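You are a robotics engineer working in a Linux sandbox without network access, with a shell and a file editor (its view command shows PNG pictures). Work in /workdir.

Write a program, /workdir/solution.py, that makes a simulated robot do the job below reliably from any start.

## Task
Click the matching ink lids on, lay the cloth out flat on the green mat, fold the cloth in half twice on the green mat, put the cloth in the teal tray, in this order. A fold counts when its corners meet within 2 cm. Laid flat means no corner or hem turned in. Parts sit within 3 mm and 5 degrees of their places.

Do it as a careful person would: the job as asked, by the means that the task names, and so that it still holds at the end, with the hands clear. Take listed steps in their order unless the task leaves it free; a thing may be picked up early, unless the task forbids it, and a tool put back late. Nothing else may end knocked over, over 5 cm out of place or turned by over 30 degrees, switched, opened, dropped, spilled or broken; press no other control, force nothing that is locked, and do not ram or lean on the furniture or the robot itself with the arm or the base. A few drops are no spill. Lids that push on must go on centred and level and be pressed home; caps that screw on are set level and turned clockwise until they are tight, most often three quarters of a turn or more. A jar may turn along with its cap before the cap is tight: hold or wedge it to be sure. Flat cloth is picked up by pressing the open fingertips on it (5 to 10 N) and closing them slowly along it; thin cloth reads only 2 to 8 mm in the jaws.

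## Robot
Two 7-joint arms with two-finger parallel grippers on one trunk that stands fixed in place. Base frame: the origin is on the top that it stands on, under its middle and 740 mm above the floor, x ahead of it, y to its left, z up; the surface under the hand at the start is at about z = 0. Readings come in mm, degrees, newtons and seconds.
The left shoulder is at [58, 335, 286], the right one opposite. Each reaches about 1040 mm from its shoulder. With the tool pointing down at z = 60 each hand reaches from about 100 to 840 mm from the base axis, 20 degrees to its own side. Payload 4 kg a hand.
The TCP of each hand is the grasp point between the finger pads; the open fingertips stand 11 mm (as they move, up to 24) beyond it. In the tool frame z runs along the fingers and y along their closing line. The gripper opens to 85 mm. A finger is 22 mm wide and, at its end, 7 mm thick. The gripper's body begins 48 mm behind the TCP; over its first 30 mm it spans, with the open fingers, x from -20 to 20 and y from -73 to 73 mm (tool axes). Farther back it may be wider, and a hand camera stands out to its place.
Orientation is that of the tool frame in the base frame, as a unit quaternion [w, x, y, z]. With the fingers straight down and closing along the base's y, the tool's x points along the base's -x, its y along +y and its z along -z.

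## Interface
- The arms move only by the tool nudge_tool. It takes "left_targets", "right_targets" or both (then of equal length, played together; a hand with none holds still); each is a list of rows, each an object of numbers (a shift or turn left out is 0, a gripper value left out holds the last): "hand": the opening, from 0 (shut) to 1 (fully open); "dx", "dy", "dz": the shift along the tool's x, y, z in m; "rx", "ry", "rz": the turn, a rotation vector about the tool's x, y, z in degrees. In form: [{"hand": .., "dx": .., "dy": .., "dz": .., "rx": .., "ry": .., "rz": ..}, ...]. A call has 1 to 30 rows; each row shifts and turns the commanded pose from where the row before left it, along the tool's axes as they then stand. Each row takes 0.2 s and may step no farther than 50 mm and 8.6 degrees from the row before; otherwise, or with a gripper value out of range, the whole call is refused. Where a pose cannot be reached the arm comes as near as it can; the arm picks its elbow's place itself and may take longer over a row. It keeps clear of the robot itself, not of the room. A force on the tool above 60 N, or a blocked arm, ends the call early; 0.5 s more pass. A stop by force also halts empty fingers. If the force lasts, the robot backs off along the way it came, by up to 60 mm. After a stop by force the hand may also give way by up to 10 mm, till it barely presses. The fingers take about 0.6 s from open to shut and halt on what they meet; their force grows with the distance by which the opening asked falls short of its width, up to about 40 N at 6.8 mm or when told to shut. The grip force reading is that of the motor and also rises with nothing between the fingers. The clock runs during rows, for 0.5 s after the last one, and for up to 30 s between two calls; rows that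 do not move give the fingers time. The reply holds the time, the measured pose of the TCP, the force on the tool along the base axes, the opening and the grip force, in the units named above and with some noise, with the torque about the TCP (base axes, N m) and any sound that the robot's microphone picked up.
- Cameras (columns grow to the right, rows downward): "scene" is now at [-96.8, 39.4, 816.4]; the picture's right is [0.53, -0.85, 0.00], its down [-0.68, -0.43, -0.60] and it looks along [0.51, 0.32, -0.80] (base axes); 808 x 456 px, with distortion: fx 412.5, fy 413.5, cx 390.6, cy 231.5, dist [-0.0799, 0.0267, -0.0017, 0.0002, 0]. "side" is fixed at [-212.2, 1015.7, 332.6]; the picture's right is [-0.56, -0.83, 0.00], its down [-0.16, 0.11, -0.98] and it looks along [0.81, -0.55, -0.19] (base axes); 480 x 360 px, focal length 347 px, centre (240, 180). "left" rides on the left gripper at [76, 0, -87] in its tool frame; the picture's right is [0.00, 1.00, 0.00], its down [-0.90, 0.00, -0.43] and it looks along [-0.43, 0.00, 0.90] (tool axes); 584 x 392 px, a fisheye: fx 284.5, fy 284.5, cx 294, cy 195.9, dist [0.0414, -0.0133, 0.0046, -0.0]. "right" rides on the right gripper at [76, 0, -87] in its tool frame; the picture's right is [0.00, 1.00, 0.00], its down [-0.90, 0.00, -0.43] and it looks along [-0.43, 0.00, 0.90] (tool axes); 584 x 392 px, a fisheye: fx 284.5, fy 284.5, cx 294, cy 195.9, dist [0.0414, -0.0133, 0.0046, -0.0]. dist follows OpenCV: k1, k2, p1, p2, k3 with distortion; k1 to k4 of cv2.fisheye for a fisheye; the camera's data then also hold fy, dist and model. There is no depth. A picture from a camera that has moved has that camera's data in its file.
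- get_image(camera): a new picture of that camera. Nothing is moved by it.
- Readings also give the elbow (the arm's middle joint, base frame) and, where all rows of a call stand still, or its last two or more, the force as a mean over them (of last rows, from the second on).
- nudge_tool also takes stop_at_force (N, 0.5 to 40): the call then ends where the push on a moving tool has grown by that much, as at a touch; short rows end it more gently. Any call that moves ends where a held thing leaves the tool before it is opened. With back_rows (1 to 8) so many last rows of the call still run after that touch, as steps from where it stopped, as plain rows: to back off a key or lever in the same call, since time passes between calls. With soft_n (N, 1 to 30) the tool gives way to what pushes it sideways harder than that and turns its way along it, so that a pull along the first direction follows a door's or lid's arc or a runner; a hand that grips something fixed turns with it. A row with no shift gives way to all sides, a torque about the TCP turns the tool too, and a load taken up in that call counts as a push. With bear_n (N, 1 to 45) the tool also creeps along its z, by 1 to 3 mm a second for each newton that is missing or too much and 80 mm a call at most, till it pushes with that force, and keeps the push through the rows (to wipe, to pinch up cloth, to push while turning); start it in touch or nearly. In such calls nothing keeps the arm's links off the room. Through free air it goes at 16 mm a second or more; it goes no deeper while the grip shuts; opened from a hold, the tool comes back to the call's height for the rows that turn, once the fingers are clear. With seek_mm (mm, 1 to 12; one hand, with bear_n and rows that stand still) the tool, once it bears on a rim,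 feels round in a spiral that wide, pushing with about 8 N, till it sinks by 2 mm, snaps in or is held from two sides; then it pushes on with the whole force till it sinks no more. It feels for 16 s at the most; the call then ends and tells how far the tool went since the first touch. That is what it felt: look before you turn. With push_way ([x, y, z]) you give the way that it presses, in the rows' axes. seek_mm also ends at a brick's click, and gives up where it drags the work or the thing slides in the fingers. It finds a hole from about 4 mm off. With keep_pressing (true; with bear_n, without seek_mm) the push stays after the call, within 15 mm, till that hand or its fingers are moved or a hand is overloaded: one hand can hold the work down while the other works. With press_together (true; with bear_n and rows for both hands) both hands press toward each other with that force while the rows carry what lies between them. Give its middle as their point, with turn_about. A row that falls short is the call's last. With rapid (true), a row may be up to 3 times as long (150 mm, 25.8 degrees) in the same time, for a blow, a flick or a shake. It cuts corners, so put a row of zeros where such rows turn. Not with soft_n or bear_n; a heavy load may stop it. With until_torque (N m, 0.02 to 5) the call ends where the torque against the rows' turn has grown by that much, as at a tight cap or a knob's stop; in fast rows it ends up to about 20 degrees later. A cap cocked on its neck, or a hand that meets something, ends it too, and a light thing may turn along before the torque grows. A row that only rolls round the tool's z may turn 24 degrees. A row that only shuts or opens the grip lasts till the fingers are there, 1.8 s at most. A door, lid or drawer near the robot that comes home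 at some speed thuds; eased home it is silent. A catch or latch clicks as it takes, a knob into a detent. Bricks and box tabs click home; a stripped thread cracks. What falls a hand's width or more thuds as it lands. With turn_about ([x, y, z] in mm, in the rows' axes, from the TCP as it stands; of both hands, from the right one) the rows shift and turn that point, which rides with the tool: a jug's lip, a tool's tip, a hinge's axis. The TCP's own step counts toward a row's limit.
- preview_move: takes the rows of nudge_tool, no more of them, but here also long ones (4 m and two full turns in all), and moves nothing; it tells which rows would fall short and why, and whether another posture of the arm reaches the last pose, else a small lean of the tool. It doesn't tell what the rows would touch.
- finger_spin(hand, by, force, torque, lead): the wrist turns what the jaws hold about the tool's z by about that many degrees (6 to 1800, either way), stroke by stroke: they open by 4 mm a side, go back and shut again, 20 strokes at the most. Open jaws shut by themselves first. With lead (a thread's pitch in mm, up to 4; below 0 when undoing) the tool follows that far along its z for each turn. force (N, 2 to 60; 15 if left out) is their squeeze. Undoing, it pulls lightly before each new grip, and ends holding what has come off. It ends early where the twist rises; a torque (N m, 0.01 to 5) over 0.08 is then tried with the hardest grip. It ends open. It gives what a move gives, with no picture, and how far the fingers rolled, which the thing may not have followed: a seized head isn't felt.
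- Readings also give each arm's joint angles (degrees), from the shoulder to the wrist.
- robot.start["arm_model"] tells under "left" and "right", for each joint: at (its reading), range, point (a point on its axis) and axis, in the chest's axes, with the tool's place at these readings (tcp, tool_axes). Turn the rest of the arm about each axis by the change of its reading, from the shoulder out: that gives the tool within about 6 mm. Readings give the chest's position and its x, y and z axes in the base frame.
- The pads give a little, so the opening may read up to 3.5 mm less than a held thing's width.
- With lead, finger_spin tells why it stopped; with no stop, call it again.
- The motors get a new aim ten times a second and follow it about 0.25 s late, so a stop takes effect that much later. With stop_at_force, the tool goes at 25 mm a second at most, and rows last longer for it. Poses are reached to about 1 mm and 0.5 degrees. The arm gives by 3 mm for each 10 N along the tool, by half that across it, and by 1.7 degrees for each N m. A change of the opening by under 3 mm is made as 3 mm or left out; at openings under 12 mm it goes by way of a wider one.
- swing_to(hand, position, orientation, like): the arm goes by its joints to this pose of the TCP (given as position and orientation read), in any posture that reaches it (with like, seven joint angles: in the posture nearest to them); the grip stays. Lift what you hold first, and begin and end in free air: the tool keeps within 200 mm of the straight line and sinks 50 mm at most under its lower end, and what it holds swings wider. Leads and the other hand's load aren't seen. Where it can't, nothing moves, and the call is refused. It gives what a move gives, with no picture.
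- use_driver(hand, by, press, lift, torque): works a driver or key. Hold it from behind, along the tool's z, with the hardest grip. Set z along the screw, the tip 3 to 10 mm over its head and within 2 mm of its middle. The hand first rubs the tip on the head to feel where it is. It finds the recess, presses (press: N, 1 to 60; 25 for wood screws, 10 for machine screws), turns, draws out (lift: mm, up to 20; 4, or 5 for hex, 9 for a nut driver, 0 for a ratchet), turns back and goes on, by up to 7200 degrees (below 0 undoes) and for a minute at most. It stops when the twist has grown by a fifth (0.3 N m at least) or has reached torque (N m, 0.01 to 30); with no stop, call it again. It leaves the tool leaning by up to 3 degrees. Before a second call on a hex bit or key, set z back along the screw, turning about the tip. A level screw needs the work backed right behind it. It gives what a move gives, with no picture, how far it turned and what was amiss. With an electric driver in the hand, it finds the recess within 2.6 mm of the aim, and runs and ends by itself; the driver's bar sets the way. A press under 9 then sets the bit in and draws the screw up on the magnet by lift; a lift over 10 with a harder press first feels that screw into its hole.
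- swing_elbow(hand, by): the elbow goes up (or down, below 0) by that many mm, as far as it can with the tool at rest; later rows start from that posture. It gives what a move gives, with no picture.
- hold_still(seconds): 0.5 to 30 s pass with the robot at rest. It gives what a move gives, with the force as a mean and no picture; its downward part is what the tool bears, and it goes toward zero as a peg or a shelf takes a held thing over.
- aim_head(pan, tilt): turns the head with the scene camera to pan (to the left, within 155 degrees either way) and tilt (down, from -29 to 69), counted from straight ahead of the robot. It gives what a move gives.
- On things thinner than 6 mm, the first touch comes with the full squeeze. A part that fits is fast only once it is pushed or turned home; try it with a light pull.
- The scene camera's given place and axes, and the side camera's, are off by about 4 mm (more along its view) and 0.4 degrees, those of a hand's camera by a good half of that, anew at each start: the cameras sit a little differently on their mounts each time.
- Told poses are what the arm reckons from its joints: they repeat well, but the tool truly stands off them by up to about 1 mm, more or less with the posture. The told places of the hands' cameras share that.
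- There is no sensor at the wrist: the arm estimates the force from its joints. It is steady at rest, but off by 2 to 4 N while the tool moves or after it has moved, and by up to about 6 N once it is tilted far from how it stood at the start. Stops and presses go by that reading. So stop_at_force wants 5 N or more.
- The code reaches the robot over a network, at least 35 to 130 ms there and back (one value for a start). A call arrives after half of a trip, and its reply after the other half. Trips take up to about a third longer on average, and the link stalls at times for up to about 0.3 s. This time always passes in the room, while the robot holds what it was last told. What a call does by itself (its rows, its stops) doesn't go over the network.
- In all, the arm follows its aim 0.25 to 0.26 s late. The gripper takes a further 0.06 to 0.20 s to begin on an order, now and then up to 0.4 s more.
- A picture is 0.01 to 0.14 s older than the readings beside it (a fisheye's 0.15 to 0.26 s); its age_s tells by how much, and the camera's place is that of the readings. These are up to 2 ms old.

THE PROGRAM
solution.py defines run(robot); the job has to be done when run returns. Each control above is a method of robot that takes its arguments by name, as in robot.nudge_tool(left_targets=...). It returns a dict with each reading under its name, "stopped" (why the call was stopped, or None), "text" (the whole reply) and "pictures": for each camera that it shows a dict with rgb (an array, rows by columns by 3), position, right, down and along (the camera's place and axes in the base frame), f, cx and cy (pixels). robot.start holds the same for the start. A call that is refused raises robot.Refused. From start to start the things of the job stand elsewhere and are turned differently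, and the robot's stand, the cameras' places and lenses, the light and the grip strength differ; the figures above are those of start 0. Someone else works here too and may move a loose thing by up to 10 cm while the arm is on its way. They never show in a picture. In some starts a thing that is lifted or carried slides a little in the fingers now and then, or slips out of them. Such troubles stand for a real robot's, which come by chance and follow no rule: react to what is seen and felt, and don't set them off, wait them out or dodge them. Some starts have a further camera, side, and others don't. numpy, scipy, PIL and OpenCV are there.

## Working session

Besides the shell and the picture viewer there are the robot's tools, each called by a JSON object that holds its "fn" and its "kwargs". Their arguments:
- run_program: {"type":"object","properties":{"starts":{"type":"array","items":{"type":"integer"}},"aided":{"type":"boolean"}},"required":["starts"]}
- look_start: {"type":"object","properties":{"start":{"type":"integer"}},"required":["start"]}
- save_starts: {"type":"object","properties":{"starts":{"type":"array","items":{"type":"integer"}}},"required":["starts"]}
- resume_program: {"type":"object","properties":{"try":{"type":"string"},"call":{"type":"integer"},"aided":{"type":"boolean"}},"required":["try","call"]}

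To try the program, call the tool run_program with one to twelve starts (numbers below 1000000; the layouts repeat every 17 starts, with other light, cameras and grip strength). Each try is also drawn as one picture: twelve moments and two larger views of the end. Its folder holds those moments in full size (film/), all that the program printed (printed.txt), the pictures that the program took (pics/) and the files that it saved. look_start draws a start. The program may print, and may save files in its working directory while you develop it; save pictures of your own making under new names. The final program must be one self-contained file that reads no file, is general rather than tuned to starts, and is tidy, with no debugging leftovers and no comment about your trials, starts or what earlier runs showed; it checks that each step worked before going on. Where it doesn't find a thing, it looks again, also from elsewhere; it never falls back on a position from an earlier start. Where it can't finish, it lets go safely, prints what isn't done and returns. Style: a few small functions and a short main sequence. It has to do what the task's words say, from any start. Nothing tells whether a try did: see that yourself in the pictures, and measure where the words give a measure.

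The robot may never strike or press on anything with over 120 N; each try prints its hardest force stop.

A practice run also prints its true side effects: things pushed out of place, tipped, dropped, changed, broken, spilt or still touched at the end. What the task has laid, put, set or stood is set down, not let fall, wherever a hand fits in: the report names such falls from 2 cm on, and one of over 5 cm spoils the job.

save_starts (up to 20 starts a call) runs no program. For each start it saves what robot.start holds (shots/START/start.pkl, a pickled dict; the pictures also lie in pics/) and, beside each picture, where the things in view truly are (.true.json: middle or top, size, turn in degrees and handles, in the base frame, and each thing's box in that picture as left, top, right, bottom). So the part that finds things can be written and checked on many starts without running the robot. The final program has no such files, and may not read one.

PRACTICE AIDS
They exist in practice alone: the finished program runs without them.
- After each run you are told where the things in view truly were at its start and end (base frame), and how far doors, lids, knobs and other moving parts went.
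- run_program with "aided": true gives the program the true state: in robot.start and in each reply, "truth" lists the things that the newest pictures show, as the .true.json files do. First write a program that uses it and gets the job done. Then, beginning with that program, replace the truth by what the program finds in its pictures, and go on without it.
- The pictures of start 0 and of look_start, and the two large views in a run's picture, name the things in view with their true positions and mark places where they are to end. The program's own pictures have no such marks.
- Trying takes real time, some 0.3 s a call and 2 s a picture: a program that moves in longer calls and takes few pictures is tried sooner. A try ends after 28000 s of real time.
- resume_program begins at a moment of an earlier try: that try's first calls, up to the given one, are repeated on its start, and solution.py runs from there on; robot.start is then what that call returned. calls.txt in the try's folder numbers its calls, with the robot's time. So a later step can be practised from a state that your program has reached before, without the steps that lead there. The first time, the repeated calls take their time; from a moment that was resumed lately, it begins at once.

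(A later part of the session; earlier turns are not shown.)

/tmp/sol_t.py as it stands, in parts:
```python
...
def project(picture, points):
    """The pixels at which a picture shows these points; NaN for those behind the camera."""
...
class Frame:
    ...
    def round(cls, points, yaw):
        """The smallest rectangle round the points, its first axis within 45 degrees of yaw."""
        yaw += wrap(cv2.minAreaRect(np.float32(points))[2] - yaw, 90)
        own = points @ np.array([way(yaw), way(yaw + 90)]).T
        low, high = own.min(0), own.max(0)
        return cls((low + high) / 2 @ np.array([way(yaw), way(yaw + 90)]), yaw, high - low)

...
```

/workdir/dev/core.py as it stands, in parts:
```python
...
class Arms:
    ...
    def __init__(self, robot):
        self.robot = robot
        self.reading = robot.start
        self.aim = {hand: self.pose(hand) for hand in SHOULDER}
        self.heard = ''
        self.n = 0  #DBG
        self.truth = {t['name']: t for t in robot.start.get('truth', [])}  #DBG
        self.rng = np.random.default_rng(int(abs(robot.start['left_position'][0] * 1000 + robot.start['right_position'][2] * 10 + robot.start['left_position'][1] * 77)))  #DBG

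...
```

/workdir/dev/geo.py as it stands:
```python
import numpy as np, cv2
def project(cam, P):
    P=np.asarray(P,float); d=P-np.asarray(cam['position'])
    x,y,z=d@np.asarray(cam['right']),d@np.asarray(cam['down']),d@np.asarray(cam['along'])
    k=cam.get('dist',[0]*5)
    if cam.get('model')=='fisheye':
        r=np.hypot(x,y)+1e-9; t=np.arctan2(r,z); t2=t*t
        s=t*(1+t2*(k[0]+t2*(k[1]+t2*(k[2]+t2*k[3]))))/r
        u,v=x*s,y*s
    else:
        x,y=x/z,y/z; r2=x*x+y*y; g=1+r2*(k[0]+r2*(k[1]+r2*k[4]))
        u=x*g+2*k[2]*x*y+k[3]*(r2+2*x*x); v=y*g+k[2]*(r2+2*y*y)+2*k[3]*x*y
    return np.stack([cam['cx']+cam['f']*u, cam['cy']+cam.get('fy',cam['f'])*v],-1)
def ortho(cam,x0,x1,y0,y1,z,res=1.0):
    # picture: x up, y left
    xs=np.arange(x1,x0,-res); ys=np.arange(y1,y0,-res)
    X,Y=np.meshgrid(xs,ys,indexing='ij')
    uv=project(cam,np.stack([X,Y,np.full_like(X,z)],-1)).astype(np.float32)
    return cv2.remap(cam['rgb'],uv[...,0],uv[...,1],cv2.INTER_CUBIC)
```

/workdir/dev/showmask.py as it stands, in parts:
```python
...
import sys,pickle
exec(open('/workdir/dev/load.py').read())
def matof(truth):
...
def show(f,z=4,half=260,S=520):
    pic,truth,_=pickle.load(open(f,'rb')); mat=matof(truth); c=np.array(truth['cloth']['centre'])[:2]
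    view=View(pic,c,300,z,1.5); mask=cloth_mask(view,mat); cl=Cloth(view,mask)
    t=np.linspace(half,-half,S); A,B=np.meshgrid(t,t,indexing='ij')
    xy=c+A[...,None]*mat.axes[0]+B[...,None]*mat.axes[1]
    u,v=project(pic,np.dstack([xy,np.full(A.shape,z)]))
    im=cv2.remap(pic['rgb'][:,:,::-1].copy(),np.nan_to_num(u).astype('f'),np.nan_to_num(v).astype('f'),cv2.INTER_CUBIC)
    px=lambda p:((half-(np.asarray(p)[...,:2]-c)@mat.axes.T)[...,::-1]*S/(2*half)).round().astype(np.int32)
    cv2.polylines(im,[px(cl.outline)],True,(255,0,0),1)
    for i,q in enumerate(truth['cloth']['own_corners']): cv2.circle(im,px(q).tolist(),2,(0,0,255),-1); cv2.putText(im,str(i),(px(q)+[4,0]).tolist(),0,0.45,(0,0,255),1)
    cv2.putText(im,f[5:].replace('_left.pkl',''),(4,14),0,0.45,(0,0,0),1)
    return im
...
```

View /tmp/a.png

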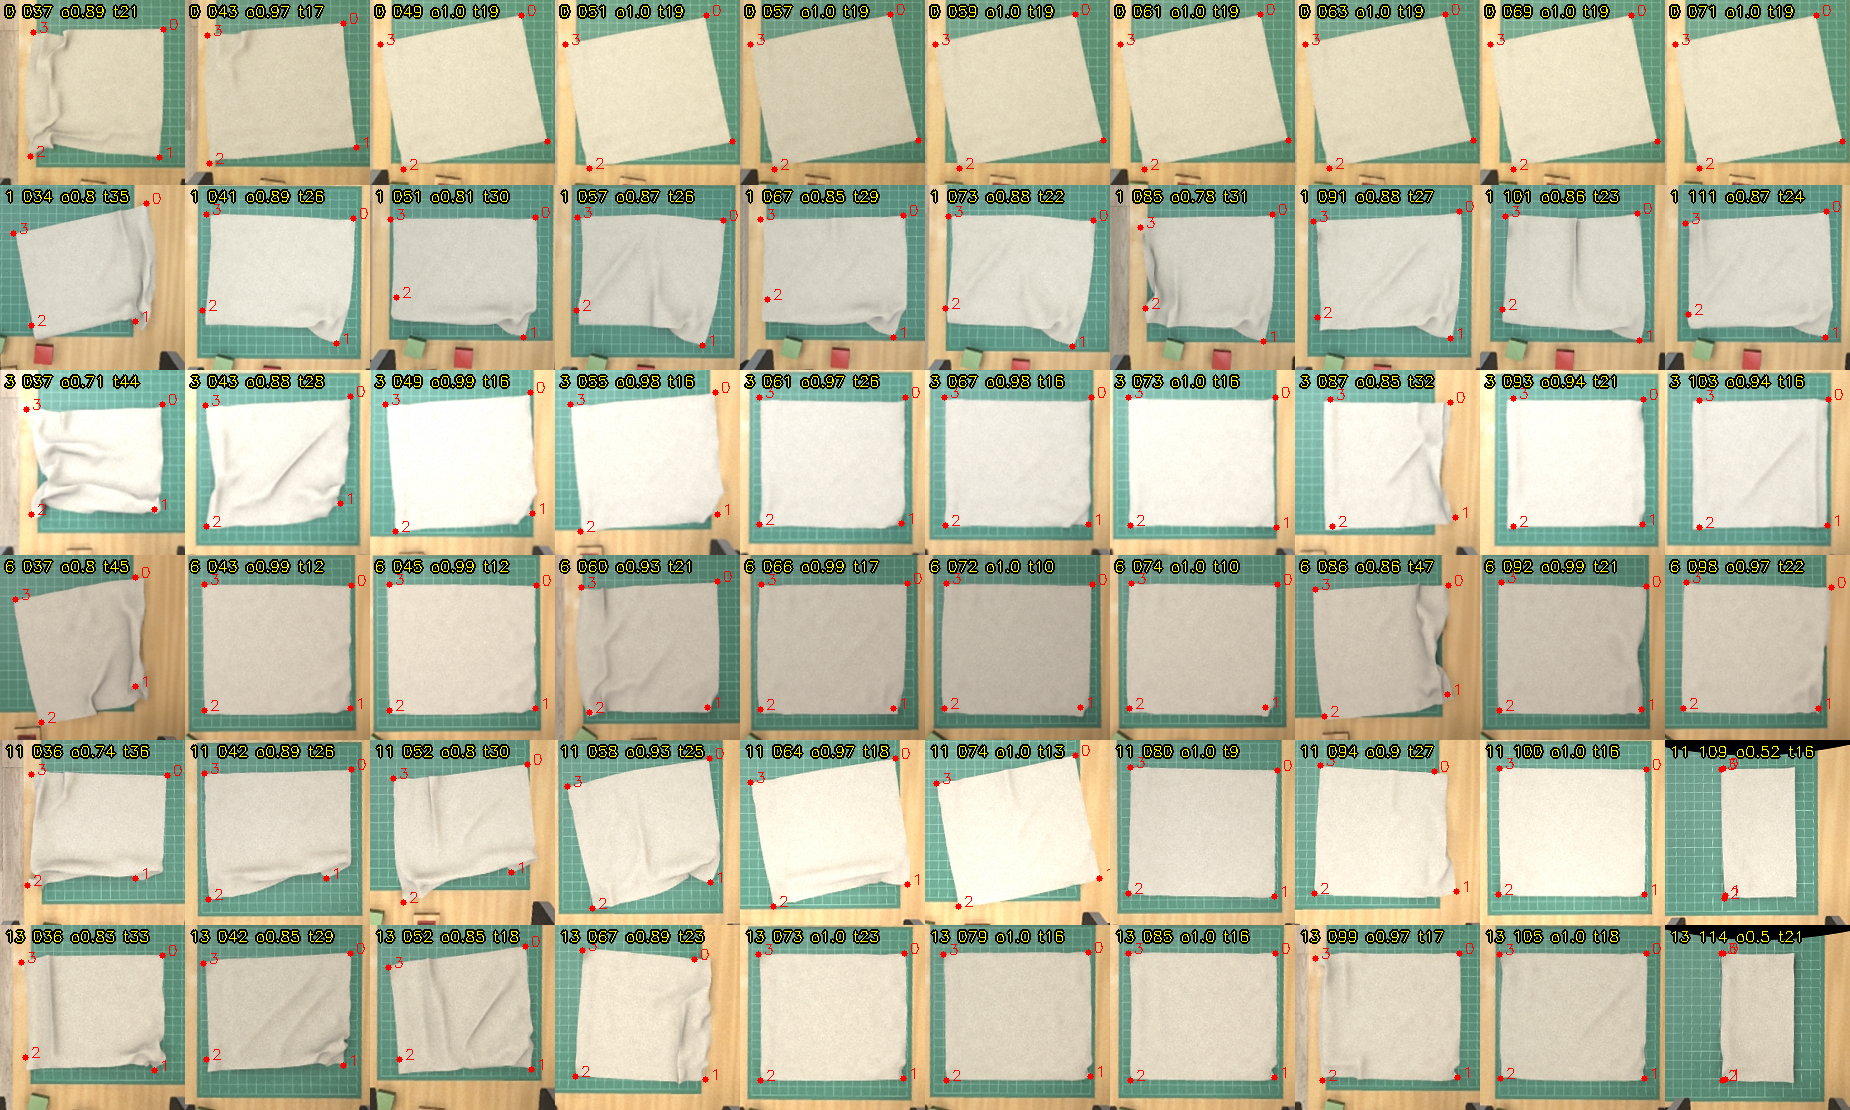

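```bash
cd /workdir; for s in 0 3 6; do echo == $s; grep -E "picture|FLAWS|flat\?|PASS" runs/038_start$s/log.txt | sed -n '6,$p' | sed -E 's/picture left \[\[.*\]\]//; s/\[275.0, 312.0\]//' | cut -c1-100 | paste -sd' ' | sed 's/ \[\([0-9]*\)\] /\n[\1] /g' | cut -c1-190 | head -14; done
```

```text
== 0
[22]  0.8 34.0 PASS [0.0, 1.0] [[-318.0, -62.0], [-526.0, -30.0]]
[37]  0.9 21.0 FLAWS [-27.6, 38.9] 0.2  [(19, [-1, -1]), (19, [0, -1]), (12, [1, -1]), (12, [1, 1]), (8, [-1, 0]),     flat? [276.9, 275.8, 278.1, 259.9] 35.1 20.2
[43]  1.0 17.0 FLAWS [-26.4, 45.7] 5.5  [(16, [1, 1]), (6, [0, 1]), (2, [1, -1]), (0, [1, 0]), (0, [-1, 0]), (-1, [    flat? [313.5, 268.0, 287.9, 268.4] 24.1 5.8
[49]  1.0 19.0
[51]  1.0 19.0 FLAWS [-37.0, 25.8] 10.7  [(5, [1, 1]), (2, [-1, 1]), (0, [-1, 0]), (0, [1, -1]), (-1, [1, 0]), (-1,    flat? [310.4, 274.2, 297.5, 273.9] 14.5 11.7
[57]  1.0 19.0
[59]  1.0 19.0 FLAWS [-34.3, 22.4] 11.0  [(2, [1, 1]), (1, [-1, 1]), (-1, [1, -1]), (-1, [1, 0]), (-1, [0, -1]), (-    flat? [311.6, 276.7, 300.8, 276.7] 11.2 11.5
[61]  1.0 19.0
[63]  1.0 19.0 FLAWS [-35.7, 24.4] 11.2  [(4, [1, 1]), (2, [-1, 1]), (0, [1, -1]), (-1, [-1, 0]), (-1, [0, -1]), (-    flat? [309.6, 275.9, 297.0, 273.4] 15.0 13.6
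[69]  1.0 19.0
[71]  1.0 19.0 FLAWS [-35.3, 21.8] 10.8  [(3, [-1, 1]), (1, [1, 1]), (0, [1, 0]), (-1, [-1, 0]), (-1, [0, -1]), (-1    flat? [310.4, 275.4, 302.5, 277.1] 9.5 12.2 PASS [0.0, -1.0] [[-126.0, 
[83]  0.9 27.0 FLAWS [-43.8, -67.2] 2.9  [(42, [-1, -1]), (20, [0, -1]), (16, [1, -1]), (0, [-1, 0]), (0, [1, 1]),     flat? [255.6, 257.7, 292.8, 274.1] 54.3 14.6
[89]  1.0 14.0 FLAWS [-10.0, -6.9] -0.4  [(2, [-1, -1]), (0, [1, 0]), (0, [1, -1]), (-1, [-1, 0]), (-1, [0, 1]), (-    flat? [306.5, 269.4, 310.8, 275.8] 5.6 6.3
[98]  0.5 16.0
== 3
[22]  0.6 45.0 PASS [0.0, 1.0] [[-299.0, -74.0], [-512.0, -61.0]]
[37]  0.7 44.0 FLAWS [-58.1, 66.7] 0.6  [(49, [-1, 0]), (48, [-1, 1]), (42, [0, 1]), (42, [-1, -1]), (17, [1, 1]),     flat? [275.1, 224.9, 277.9, 236.5] 50.1 31.9
[43]  0.9 28.0 FLAWS [-15.4, 0.5] 2.0  [(54, [-1, -1]), (13, [0, 1]), (10, [0, -1]), (10, [-1, 0]), (5, [-1, 1]), (    flat? [258.0, 308.2, 258.8, 256.8] 54.0 25.5
[49]  1.0 16.0 FLAWS [-28.9, -22.2] 4.2  [(22, [-1, -1]), (7, [0, -1]), (1, [-1, 1]), (0, [1, 1]), (0, [1, 0]), (0,    flat? [292.2, 256.8, 306.5, 271.4] 19.8 18.0
[55]  1.0 16.0 FLAWS [-40.8, -39.4] 5.1  [(22, [-1, -1]), (4, [0, -1]), (3, [-1, 1]), (1, [1, 0]), (1, [-1, 0]), (0    flat? [288.0, 257.8, 305.8, 269.7] 24.0 18.2
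[61]  1.0 26.0 FLAWS [-16.4, -2.0] -0.6  [(11, [-1, -1]), (2, [-1, 1]), (1, [0, 1]), (1, [1, 0]), (1, [0, -1]), (0,    flat? [300.3, 264.2, 307.6, 271.5] 11.7 10.7
[67]  1.0 16.0 FLAWS [-21.7, -10.3] -0.4  [(7, [-1, -1]), (1, [1, 0]), (1, [-1, 0]), (1, [-1, 1]), (1, [0, -1]), (0    flat? [303.4, 265.2, 307.6, 271.5] 9.8 8.6
[73]  1.0 16.0 PASS [0.0, -1.0] [[-139.0, -149.0], [98.0, -144.0]]
[87]  0.8 32.0 FLAWS [-40.3, -90.9] -0.0  [(57, [0, -1]), (37, [-1, -1]), (35, [1, -1]), (3, [-1, 0]), (2, [1, 0]),    flat? [272.5, 244.1, 268.4, 274.8] 43.6 24.7
[93]  0.9 21.0 FLAWS [-7.9, -4.4] 0.4  [(17, [-1, -1]), (15, [1, -1]), (14, [0, -1]), (2, [0, 1]), (1, [1, 0]), (0,    flat? [287.5, 268.3, 288.5, 275.8] 24.5 8.8
[103]  0.9 16.0 FLAWS [-10.4, -31.8] 0.7  [(22, [0, -1]), (15, [-1, -1]), (14, [1, -1]), (1, [0, 1]), (1, [1, 0]), (    flat? [286.4, 271.5, 287.5, 274.7] 25.6 4.6 PASS [0.0, 1.0] [[105.0, 1
[117]  0.8 29.0 FLAWS [-32.7, 71.7] -3.7  [(44, [0, 1]), (38, [1, 1]), (36, [-1, 1]), (3, [1, 0]), (3, [-1, 0]), (2,    flat? [258.7, 271.1, 268.4, 255.7] 53.3 15.3
[123]  0.9 19.0 FLAWS [-12.0, 5.8] 0.5  [(14, [0, 1]), (14, [1, 1]), (4, [-1, 1]), (1, [1, 0]), (1, [-1, 0]), (1, [0    flat? [303.4, 272.6, 291.8, 267.4] 20.2 7.3
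[133]  0.9 20.0 FLAWS [-1.5, 32.7] 1.5  [(23, [0, 1]), (21, [1, 1]), (11, [-1, 1]), (1, [1, -1]), (0, [1, 0]), (0, [    flat? [292.8, 274.9, 278.0, 270.5] 34.0 5.2
== 6
[22]  0.8 31.0 PASS [0.0, -1.0] [[-516.0, -258.0], [-305.0, -309.0]]
[37]  0.8 45.0 FLAWS [-52.7, -95.6] 11.6  [(55, [0, -1]), (54, [-1, -1]), (24, [1, -1]), (4, [-1, 1]), (4, [-1, 0])    flat? [234.9, 260.1, 279.2, 272.5] 51.9 12.8
[43]  1.0 12.0 FLAWS [-12.5, -8.1] 0.3  [(3, [-1, -1]), (0, [0, -1]), (-2, [1, 0]), (-2, [-1, 1]), (-2, [1, -1]), (    flat? [312.0, 265.2, 316.1, 275.8] 9.8 8.5
[45]  1.0 12.0 FLAWS [-12.3, -8.3] 0.1  [(3, [-1, -1]), (0, [0, -1]), (-2, [1, 0]), (-2, [1, -1]), (-3, [-1, 1]), (    flat? [313.0, 265.2, 316.1, 274.8] 9.8 8.5 PASS [0.0, 1.0] [[106.0, 136
[60]  0.9 21.0 FLAWS [-28.8, 42.1] 2.2  [(19, [-1, -1]), (13, [-1, 1]), (11, [1, 1]), (1, [0, -1]), (1, [-1, 0]), (    flat? [262.2, 278.1, 289.9, 276.3] 35.7 19.8
[66]  1.0 17.0 FLAWS [-14.7, 9.4] -0.3  [(7, [-1, -1]), (0, [1, 1]), (0, [-1, 1]), (-2, [1, 0]), (-3, [-1, 0]), (-3    flat? [297.0, 277.3, 314.0, 272.6] 15.0 10.2
[72]  1.0 10.0 FLAWS [-20.4, 2.6] -1.2  [(4, [-1, -1]), (-1, [-1, 1]), (-2, [-1, 0]), (-3, [0, -1]), (-3, [1, 0]),     flat? [299.2, 280.4, 315.0, 274.7] 12.8 10.9
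[74]  1.0 10.0 FLAWS [-19.3, 2.4] -0.8  [(5, [-1, -1]), (-2, [-1, 1]), (-3, [1, 0]), (-3, [0, -1]), (-3, [-1, 0]),     flat? [299.2, 281.4, 314.0, 274.7] 12.8 11.3 PASS [0.0, -1.0] [[-144.0,
[86]  0.9 47.0 FLAWS [-45.0, -61.2] 3.7  [(40, [0, -1]), (33, [-1, -1]), (18, [1, -1]), (3, [-1, 1]), (0, [-1, 0]),    flat? [278.5, 241.1, 286.6, 276.8] 33.9 28.8
[92]  1.0 21.0 FLAWS [-16.1, -7.5] -0.9  [(10, [0, -1]), (1, [-1, -1]), (-1, [0, 1]), (-1, [-1, 1]), (-2, [1, 1]),     flat? [306.5, 268.4, 315.1, 276.8] 6.6 11.9
[98]  1.0 22.0 FLAWS [-18.1, -23.3] -1.2  [(10, [-1, -1]), (6, [0, -1]), (0, [-1, 1]), (-1, [1, -1]), (-1, [-1, 0])    flat? [292.7, 269.1, 310.9, 273.7] 19.3 7.7
```

```bash
cd /workdir; cat > dev/zoom.py <<'E'
# python3 dev/zoom.py corner half size run_startN/look ... : contrast-stretched top view round a true corner
import sys,pickle,numpy as np,cv2
sys.path.insert(0,'/workdir/dev'); from geo import project
k,half,S=sys.argv[1],int(sys.argv[2]),int(sys.argv[3]); ims=[]
for a in sys.argv[4:]:
    r,s,n=a.split('/'); import glob; f=glob.glob(f'/workdir/runs/{r}_start{s}/look{int(n):03d}_*.pkl')[0]
    pic,truth,_=pickle.load(open(f,'rb')); cs=np.array(truth['cloth']['own_corners'],float)
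    c=cs[int(k),:2] if k.isdigit() else cs[:,:2].mean(0) if k=='m' else np.array(truth['cloth']['centre'][:2],float)
    ax=np.array([[1,1],[-1,1]])/2**.5; t=np.linspace(half,-half,S); A,B=np.meshgrid(t,t,indexing='ij')
    xy=c+A[...,None]*ax[0]+B[...,None]*ax[1]; uv=project(pic,np.dstack([xy,np.full(A.shape,5.)]).reshape(-1,3)).reshape(S,S,2).astype('f')
    im=cv2.remap(pic['rgb'][:,:,::-1].copy(),uv[...,0],uv[...,1],cv2.INTER_CUBIC).astype(float)
    hi=np.percentile(im,99.5); im=(255*np.clip(im/hi,0,1)**2.2).astype(np.uint8)
    e=np.array(pic['position'])
    for i,q in enumerate(cs):
        q2=e[:2]+(q[:2]-e[:2])*(e[2]-5)/(e[2]-q[2]); p=((half-(q2-c)@ax.T)[::-1]*S/(2*half)).round().astype(int)
        cv2.circle(im,p.tolist(),2,(0,0,255),-1); cv2.putText(im,f'{i}:{q[2]:.0f}',(p+[4,0]).tolist(),0,0.4,(0,0,255),1)
    cv2.putText(im,a,(4,14),0,0.45,(0,255,255),1); ims.append(im)
n=min(len(ims),1800//S); ims+=[ims[0]*0]*(-len(ims)%n)
cv2.imwrite('/tmp/a.png',np.vstack([np.hstack(ims[i:i+n]) for i in range(0,len(ims),n)]))
E
python3 dev/zoom.py 1 60 220 038/6/8 038/6/22 038/6/37 038/6/43 038/6/60 038/6/74 038/6/92 038/6/98 038/13/8 038/13/22 038/13/36 038/13/42 038/13/67 038/13/73 038/13/85 038/13/105 038/3/8 038/3/22 038/3/37 038/3/49 038/3/61 038/3/73 038/3/93 038/3/133; cp /tmp/a.png /tmp/b.png; python3 dev/zoom.py c 170 250 038/0/98 038/1/146 038/8/55 038/11/109 038/13/114 038/15/61 038/5/45 038/0/121 038/1/167 038/8/76 038/11/130 038/13/135 038/15/82 038/5/68
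```

```text
(no output)
```

View /tmp/b.png

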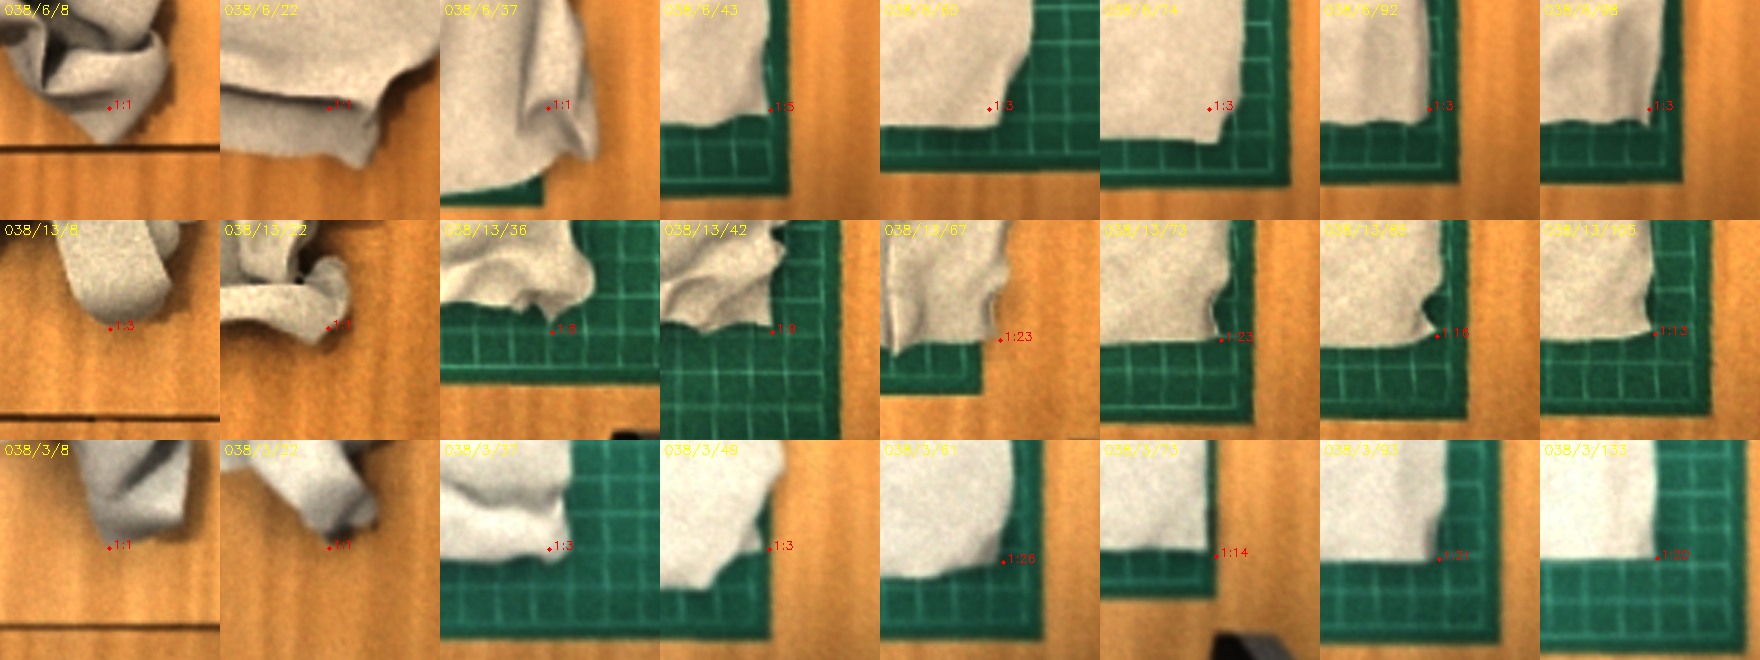

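View /tmp/a.png

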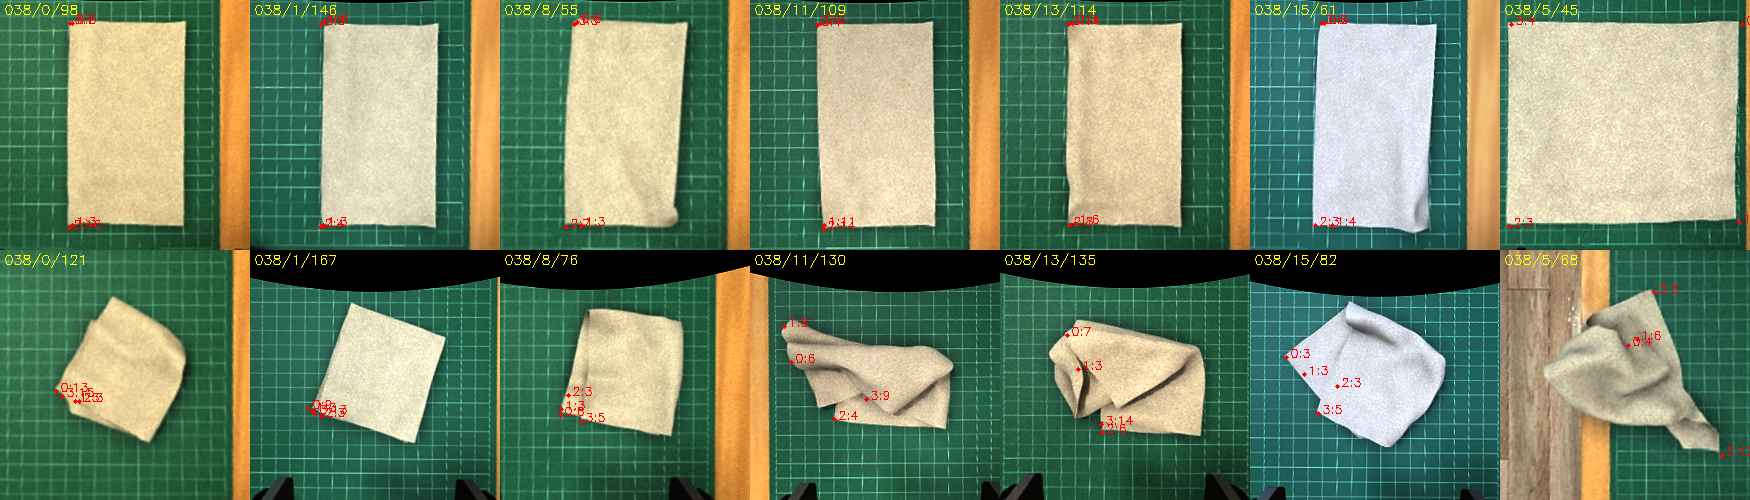

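```bash
cd /workdir; grep -A5 "STAGE FLAT" runs/038_start4/log.txt runs/038_start5/log.txt | cut -c1-260 | cut -d- -f2- | head -12; grep -B3 -A3 "leant\|blocked" runs/038_start7/log.txt | cut -c1-330 | head -8; grep -A4 "PASS \[1" runs/038_start12/log.txt | cut -c1-250 | head -5; cat dev/e5.py dev/e6.py dev/e9.py | cut -c1-200; ls -d runs/02* runs/03[0-5]* | tr '\n' ' '
```

```text
runs/038_start4/log.txt:STAGE FLAT
[82] t=195.0 r n=17 p=[587.8, 401.2, 76.2, 46.0, 38.1, -0.1] F=[0.5, -0.2, -1.9] w=50.4 gf=0.1 l n=17 p=[756.2, 574.1, 73.4, 45.9, 4.9, 0.2] F=[-1.8, 1.1, 0.1] w=50.4 gf=0.0 
[83] t=196.2 r n=3 p=[588.0, 401.3, 26.7, 45.8, 38.2, 0.1] F=[0.8, -0.3, 1.7] w=50.4 gf=0.7 l n=3 p=[756.5, 574.2, 24.9, 45.9, 4.3, -0.1] F=[-1.0, 1.6, 6.2] w=50.4 gf=0.9 
   resync right [0.7, 0.9, 4.7, -0.2, 0.2, 0.1]
[84] t=197.6 l n=1 p=[757.2, 575.1, 26.7, 45.9, 4.2, 0.2] F=[-2.9, 1.4, 7.1] w=38.4 gf=1.7 r n=1 p=[586.7, 403.0, 28.1, 46.0, 38.1, 0.4] F=[-2.0, -0.1, 3.0] w=37.9 gf=0.3 
[85] t=199.0 l n=4 p=[748.2, 570.9, 130.0, 45.9, 4.1, 0.3] F=[0.4, 0.6, -1.1] w=40.8 gf=0.0 r n=4 p=[587.6, 400.2, 127.2, 45.7, 38.2, -0.0] F=[-0.7, 1.1, 0.6] w=40.8 gf=0.0 
-
runs/038_start5/log.txt:STAGE FLAT
[41] t=102.4 r n=17 p=[585.5, 397.9, 70.2, 45.2, 37.7, -0.5] F=[-0.4, 0.3, -1.5] w=50.2 gf=0.1 l n=17 p=[756.1, 571.4, 71.9, 45.1, 6.0, 0.1] F=[1.0, 2.3, 0.8] w=50.2 gf=0.0 
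   resync right [1.4, -0.9, -3.8, 0.4, -0.3, -0.5]
[42] t=103.4 l n=1 p=[756.1, 571.3, 71.9, 45.1, 6.0, 0.1] F=[1.1, 2.3, 0.8] w=39.9 gf=0.0 r n=1 p=[585.6, 397.7, 70.5, 45.2, 37.7, -0.5] F=[-0.5, 0.5, -1.5] w=39.9 gf=0.0 
[43] t=105.2 l n=2 p=[756.0, 571.7, 129.8, 45.1, 6.0, 0.1] F=[-0.8, 3.2, -1.6] w=39.9 gf=0.1 r n=2 p=[585.4, 398.4, 129.4, 45.1, 37.6, -0.3] F=[0.2, -1.0, 0.3] w=39.9 gf=0.0 
   side [0.0, 1.0] [93.8, 83.9] 218.0 3.9
PASS [0.0, -1.0] [[-494.0, -311.0], [-271.0, -261.0]]
[48] t=98.5 r n=9 p=[539.9, -75.1, 74.3, 49.3, 29.8, -0.0] F=[0.6, 0.0, 1.5] w=41.6 gf=0.0 l n=9 p=[663.1, 122.1, 71.6, 57.4, 23.9, 0.9] F=[0.6, -1.1, 2.0] w=42.4 gf=0.0 
[49] t=99.8 r n=3 p=[538.6, -73.3, 38.8, 50.2, 30.0, -0.8] F=[-0.3, -1.3, -0.1] w=41.6 gf=0.0 l n=3 p=[662.1, 123.3, 30.8, 57.3, 23.8, 0.9] F=[1.0, -0.2, 1.4] w=42.4 gf=0.0 ['the right upper arm leant on something, up to 54 N', 'hardest press of base, trunk or arm so far: 50 N', 'stops so far: 1', 'stopped in row 3 (right hand):
   resync right [-0.5, 2.0, 16.9, 1.0, 0.0, -0.8]
   resync left [-2.8, 4.6, 8.8, -0.1, -0.2, 0.9]
[50] t=102.3 r n=1 p=[540.9, -80.0, 36.3, 49.7, 29.6, -1.1] F=[2.8, -2.3, -1.2] w=49.6 gf=0.0 l n=1 p=[662.2, 123.2, 31.2, 57.3, 23.8, 0.9] F=[0.8, 0.5, 1.5] w=50.0 gf=0.2 ['the right upper arm leant on something, up to 54 N', 'hardest press of base, trunk or arm so far: 50 N', 'stops so far: 1']
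   resync right [2.3, -6.7, -2.5, -0.5, -0.4, -0.4]
PASS [1.0, 0.0] [[107.0, -190.0], [-29.0, -10.0]]
[24] t=65.2 r n=21 p=[655.1, 259.1, 68.2, 82.1, 30.3, -0.1] F=[0.5, 0.4, 0.6] w=50.4 gf=0.1 l n=21 p=[658.7, 473.8, 72.0, 127.0, -0.3, 0.1] F=[-0.4, -0.2, 0.7] w=50.4 gf=0.0 
[25] t=66.4 r n=3 p=[660.8, 261.4, 25.8, 82.4, 30.7, -0.9] F=[1.4, -0.7, 9.0] w=51.2 gf=1.7 l n=3 p=[660.1, 474.9, 23.6, 127.1, -0.4, -0.3] F=[-1.7, 0.6, 7.7] w=50.8 gf=1.5 
   resync right [4.9, 1.7, 10.7, 0.3, 0.7, -0.9]
[26] t=67.1 r n=1 p=[661.1, 261.4, 25.6, 82.4, 30.7, -1.1] F=[1.4, -0.9, 8.8] w=51.2 gf=2.2 l n=1 p=[660.0, 474.9, 23.6, 127.1, -0.4, -0.5] F=[-2.0, 0.3, 7.6] w=50.8 gf=0.8 

def run(robot):
    b = Arms(robot)
    b.move({L: pose((450, 420), 260, 20), R: pose((330, -200), 220, 20)})
    try:
        put_lids_on(b)
    except Trouble as t:
        print('FAILED', t)
    # pictures of the cloth, mat and tray
    b.go(L, (pose((480, 200), 250, -10, 15), 85)); b.look(L)
    b.go(L, pose((650, 500), 260, 30, 25)); b.look(L); b.look('scene')
    b.go(L, pose((760, 660), 260, 40, 35)); b.look(L)
    b.go(R, pose((440, 100), 250, 45, 15)); b.look(R)

M = np.array([641., 535.]); T = np.array([822., 819.])
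A = lambda a, bb: M + a * way(45) + bb * way(135)

def run(robot):
    b = Arms(robot)
    b.look(L)
    k = corners(b)
    hem0, hem1 = (k[1] + k[2]) / 2, (k[0] + k[3]) / 2
    e = unit(hem1 - hem0); n = np.array([-e[1], e[0]])
    P = {L: hem0 - 60 * n + 42 * e}
    yaw = heading(e) - 90
    b.go(L, over(L, P[L], 100, yaw))
    log('GRIP', edge_pinch(b, {L: (P[L], heading(-e), yaw)}))
    b.look(L)
    k = corners(b)
    fold_hem(b, P, yaw, e, ((k[0] + k[3]) / 2 - P[L]) @ e, short=55, top=12, brush=11)
    overview(b, M)
    k = corners(b)
    hem = k.mean(0)
    crease = hem - 135 * e - 70 * n
    P = {L: crease + 42 * e}
    b.go(L, over(L, P[L], 100, yaw))
    log('GRIP', edge_pinch(b, {L: (P[L], heading(-e), yaw)}, 55))
    b.look(L)
    b.go(L, carry(L, P[L], 60, yaw), carry(L, P[L] + 60 * e, 180, yaw), step=30)
    b.look('side')
    u = way(45)
    b.go(L, carry(L, T + 75 * u, 170, -45), step=30)
    b.look('side')
    b.go(L, carry(L, T + 70 * u, 110, -45), carry(L, T - 20 * u, 40, -45), carry(L, T - 45 * u, 16, -45), step=20)
    b.look('side')
    b.go(L, carry(L, T - 45 * u, 16, -45, 35))
    b.go(L, carry(L, T - 45 * u, 100, -45, 35))
    b.go(L, pose((760, 660), 260, 40, 35)); b.look(L)

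M = np.array([641., 535.]); T = np.array([822., 819.])
A = lambda a, bb: M + a * way(45) + bb * way(135)

def run(robot):
    b = Arms(robot)
    b.look(L)
    k = corners(b)
    hem1, hem0 = (k[1] + k[2]) / 2, (k[0] + k[3]) / 2
    e = unit(hem1 - hem0); n = -np.array([-e[1], e[0]])
    mid = (hem0 + hem1) / 2 - Y * n
    half = gap(hem0, hem1) / 2
    yaw = heading(-n)
    P = mid - (half - BITE) * e
    b.go(L, over(L, P, 100, yaw))
    tilt = hem_pinch(b, P, heading(-e), yaw, BITE + 12)
    b.look(L)
    r = half - BITE + EXTRA
    at = lambda t, w=0, more=0: rolled([*(mid - (r + more) * np.cos(t) * e), 4 + (r + more) * np.sin(t)], heading(-e), yaw, ROLL * t / last, w, False, tilt * max(0, 1 - t / 1.5))
    last = np.pi - np.arcsin(H / r)
    b.go(L, *(at(t) for t in np.linspace(0.25, last, 12)))
    b.look('side')
    b.go(L, at(last, OPEN))
    b.look('side')
    b.go(L, at(last, OPEN, 70))
    overview(b, M)
runs/020_start122 runs/021_start122 runs/022_start122 runs/023_start122 runs/024_start122 runs/025_start122 runs/026_start122 runs/027_start122 runs/028_start122 runs/029_start122 runs/030_start122 runs/031_start122 runs/032_start122 runs/033_start122 runs/034_start122 runs/035_start122 
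```

```bash
cd /workdir; for r in 020 021 022 023 024 025 026 027 028 029 030 031 032 033 034 035; do echo "$r: $(grep -h -E "GRIP" runs/${r}_start122/log.txt | tr '\n' ' ') | $(ls runs/${r}_start122 | grep look | sed 's/look//; s/.pkl//' | tr '\n' ' ') | $(grep -h picture runs/${r}_start122/log.txt | tail -1 | cut -c18-140)"; done
```

```text
020: GRIP [4.2] GRIP [6.8]  | 001_left 006_left 012_left 017_left 019_side 021_side 023_side 027_left  |  [[860.0, 809.0, 5.0], [834.0, 889.0, 18.0], [853.0, 908.0, 9.0], [853.0, 899.0, 5.0]] 0.2 43.0
021: GRIP [1.9]  | 001_left 007_right 009_right 011_right 014_left 015_right  | t [[721.0, 631.0, 3.0], [563.0, 519.0, 3.0], [676.0, 565.0, 32.0], [711.0, 630.0, 3.0]] 0.3 39.0
022: GRIP [2.3]  | 001_left 007_right 009_right 011_right 015_left 016_right  | t [[517.0, 463.0, 7.0], [555.0, 460.0, 5.0], [541.0, 468.0, 5.0], [557.0, 475.0, 3.0]] 0.3 41.0
023: GRIP [8.4]  | 001_left 006_left 008_left 011_left 013_left 016_left  |  [[721.0, 632.0, 3.0], [621.0, 531.0, 20.0], [731.0, 637.0, 15.0], [717.0, 634.0, 4.0]] 0.3 52.0
024: GRIP [3.4]  | 001_left 006_left 008_left 011_left 013_left 016_left  |  [[721.0, 631.0, 3.0], [736.0, 635.0, 48.0], [774.0, 680.0, 33.0], [703.0, 625.0, 5.0]] 0.2 55.0
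025: GRIP [6.8] GRIP [3.0]  | 001_left 006_left 008_side 013_left 018_left 020_side 025_left  |  [[634.0, 521.0, 3.0], [632.0, 517.0, 3.0], [605.0, 504.0, 3.0], [648.0, 493.0, 11.0]] 0.2 42.0
026: GRIP [3.4] GRIP [3.4]  | 001_left 006_left 008_side 013_left 018_left 020_side 022_side 027_left  |  [[844.0, 803.0, 5.0], [861.0, 803.0, 5.0], [888.0, 790.0, 5.0], [829.0, 797.0, 5.0]] 0.2 51.0
027: GRIP [6.1]  | 001_left 007_side 009_side 010_left 015_left  |  [[627.0, 508.0, 6.0], [573.0, 542.0, 6.0], [554.0, 584.0, 3.0], [641.0, 518.0, 3.0]] 0.2 41.0
028: GRIP [8.7] GRIP [3.4]  | 001_left 007_side 011_side 013_left 018_side 020_side 026_left  |  [[642.0, 525.0, 3.0], [630.0, 532.0, 5.0], [630.0, 546.0, 6.0], [660.0, 546.0, 3.0]] 0.3 37.0
029: GRIP [8.0]  | 001_left 007_side 009_side 010_right 012_side 013_right 015_side 016_right  | t [[660.0, 502.0, 4.0], [698.0, 472.0, 20.0], [683.0, 441.0, 63.0], [634.0, 501.0, 70.0]] 0.1 237.0
030: GRIP [1.9]  | 001_left 006_left 008_side  | [[740.0, 611.0, 3.0], [535.0, 430.0, 3.0], [634.0, 541.0, 22.0], [638.0, 539.0, 27.0]] 0.3 166.0
031: GRIP 3.0  | 001_left 006_left 008_side 010_side 013_left  |  [[721.0, 631.0, 3.0], [723.0, 625.0, 17.0], [742.0, 649.0, 7.0], [710.0, 625.0, 5.0]] 0.3 46.0
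032: GRIP 2.3  | 001_left 006_left 008_side 010_side 013_left  |  [[653.0, 605.0, 8.0], [530.0, 433.0, 4.0], [520.0, 451.0, 3.0], [596.0, 394.0, 17.0]] 0.4 52.0
033: GRIP [2.7] GRIP 2.7 GRIP 1.9  | 001_left 007_side 011_side 013_side 017_side 019_side 025_left  |  [[627.0, 503.0, 3.0], [620.0, 499.0, 15.0], [614.0, 507.0, 19.0], [640.0, 523.0, 15.0]] 0.3 26.0
034: GRIP [2.7] GRIP 3.0 GRIP 3.0  | 001_left 010_side 015_side 017_side 019_side 025_left  |  [[563.0, 569.0, 5.0], [563.0, 566.0, 4.0], [560.0, 539.0, 4.0], [567.0, 551.0, 7.0]] 0.3 24.0
035: GRIP [2.7]  | 001_left 007_side 009_side 015_left  |  [[566.0, 581.0, 5.0], [566.0, 575.0, 3.0], [544.0, 532.0, 3.0], [553.0, 541.0, 4.0]] 0.3 32.0
```

```bash
cd /workdir; python3 - <<'E'
import pickle,cv2,numpy as np,sys
sys.path.insert(0,'dev'); from geo import project
from top import top
def crop(r,n,cam,S=255):
    f=f'runs/{r}_start122/look{n:03d}_{cam}.pkl'; pic,truth,_=pickle.load(open(f,'rb')); c=truth['cloth']
    uv=project(pic,np.array(c['own_corners']+[c['centre']],float)); m=uv[-1]
    rr=max(np.abs(uv-m).max()*1.3,55); s=S/(2*rr)
    im=cv2.warpAffine(pic['rgb'][:,:,::-1],np.array([[s,0,S/2-s*m[0]],[0,s,S/2-s*m[1]]]),(S,S),flags=cv2.INTER_CUBIC)
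    for i,q in enumerate(uv[:4]):
        pt=tuple(((q-m)*s+S/2).astype(int).tolist()); cv2.circle(im,pt,2,(0,0,255),-1); cv2.putText(im,str(i),(pt[0]+4,pt[1]),0,0.45,(0,0,255),1)
    cv2.putText(im,f'{r} {n} {cam}',(4,14),0,0.45,(0,255,255),1); return im
L=[('020',12,'left'),('023',16,'left'),('024',16,'left'),('031',8,'side'),('031',10,'side'),('031',13,'left'),('032',13,'left'),
('025',8,'side'),('025',13,'left'),('026',8,'side'),('026',13,'left'),('028',7,'side'),('028',11,'side'),('028',13,'left'),
('034',10,'side'),('034',15,'side'),('034',17,'side'),('034',19,'side'),('034',25,'left'),('035',7,'side'),('035',15,'left')]
ims=[crop(*a) for a in L]
cv2.imwrite('/tmp/a.png',np.vstack([np.hstack(ims[i:i+7]) for i in range(0,21,7)]))
E
```

```text
(no output)
```

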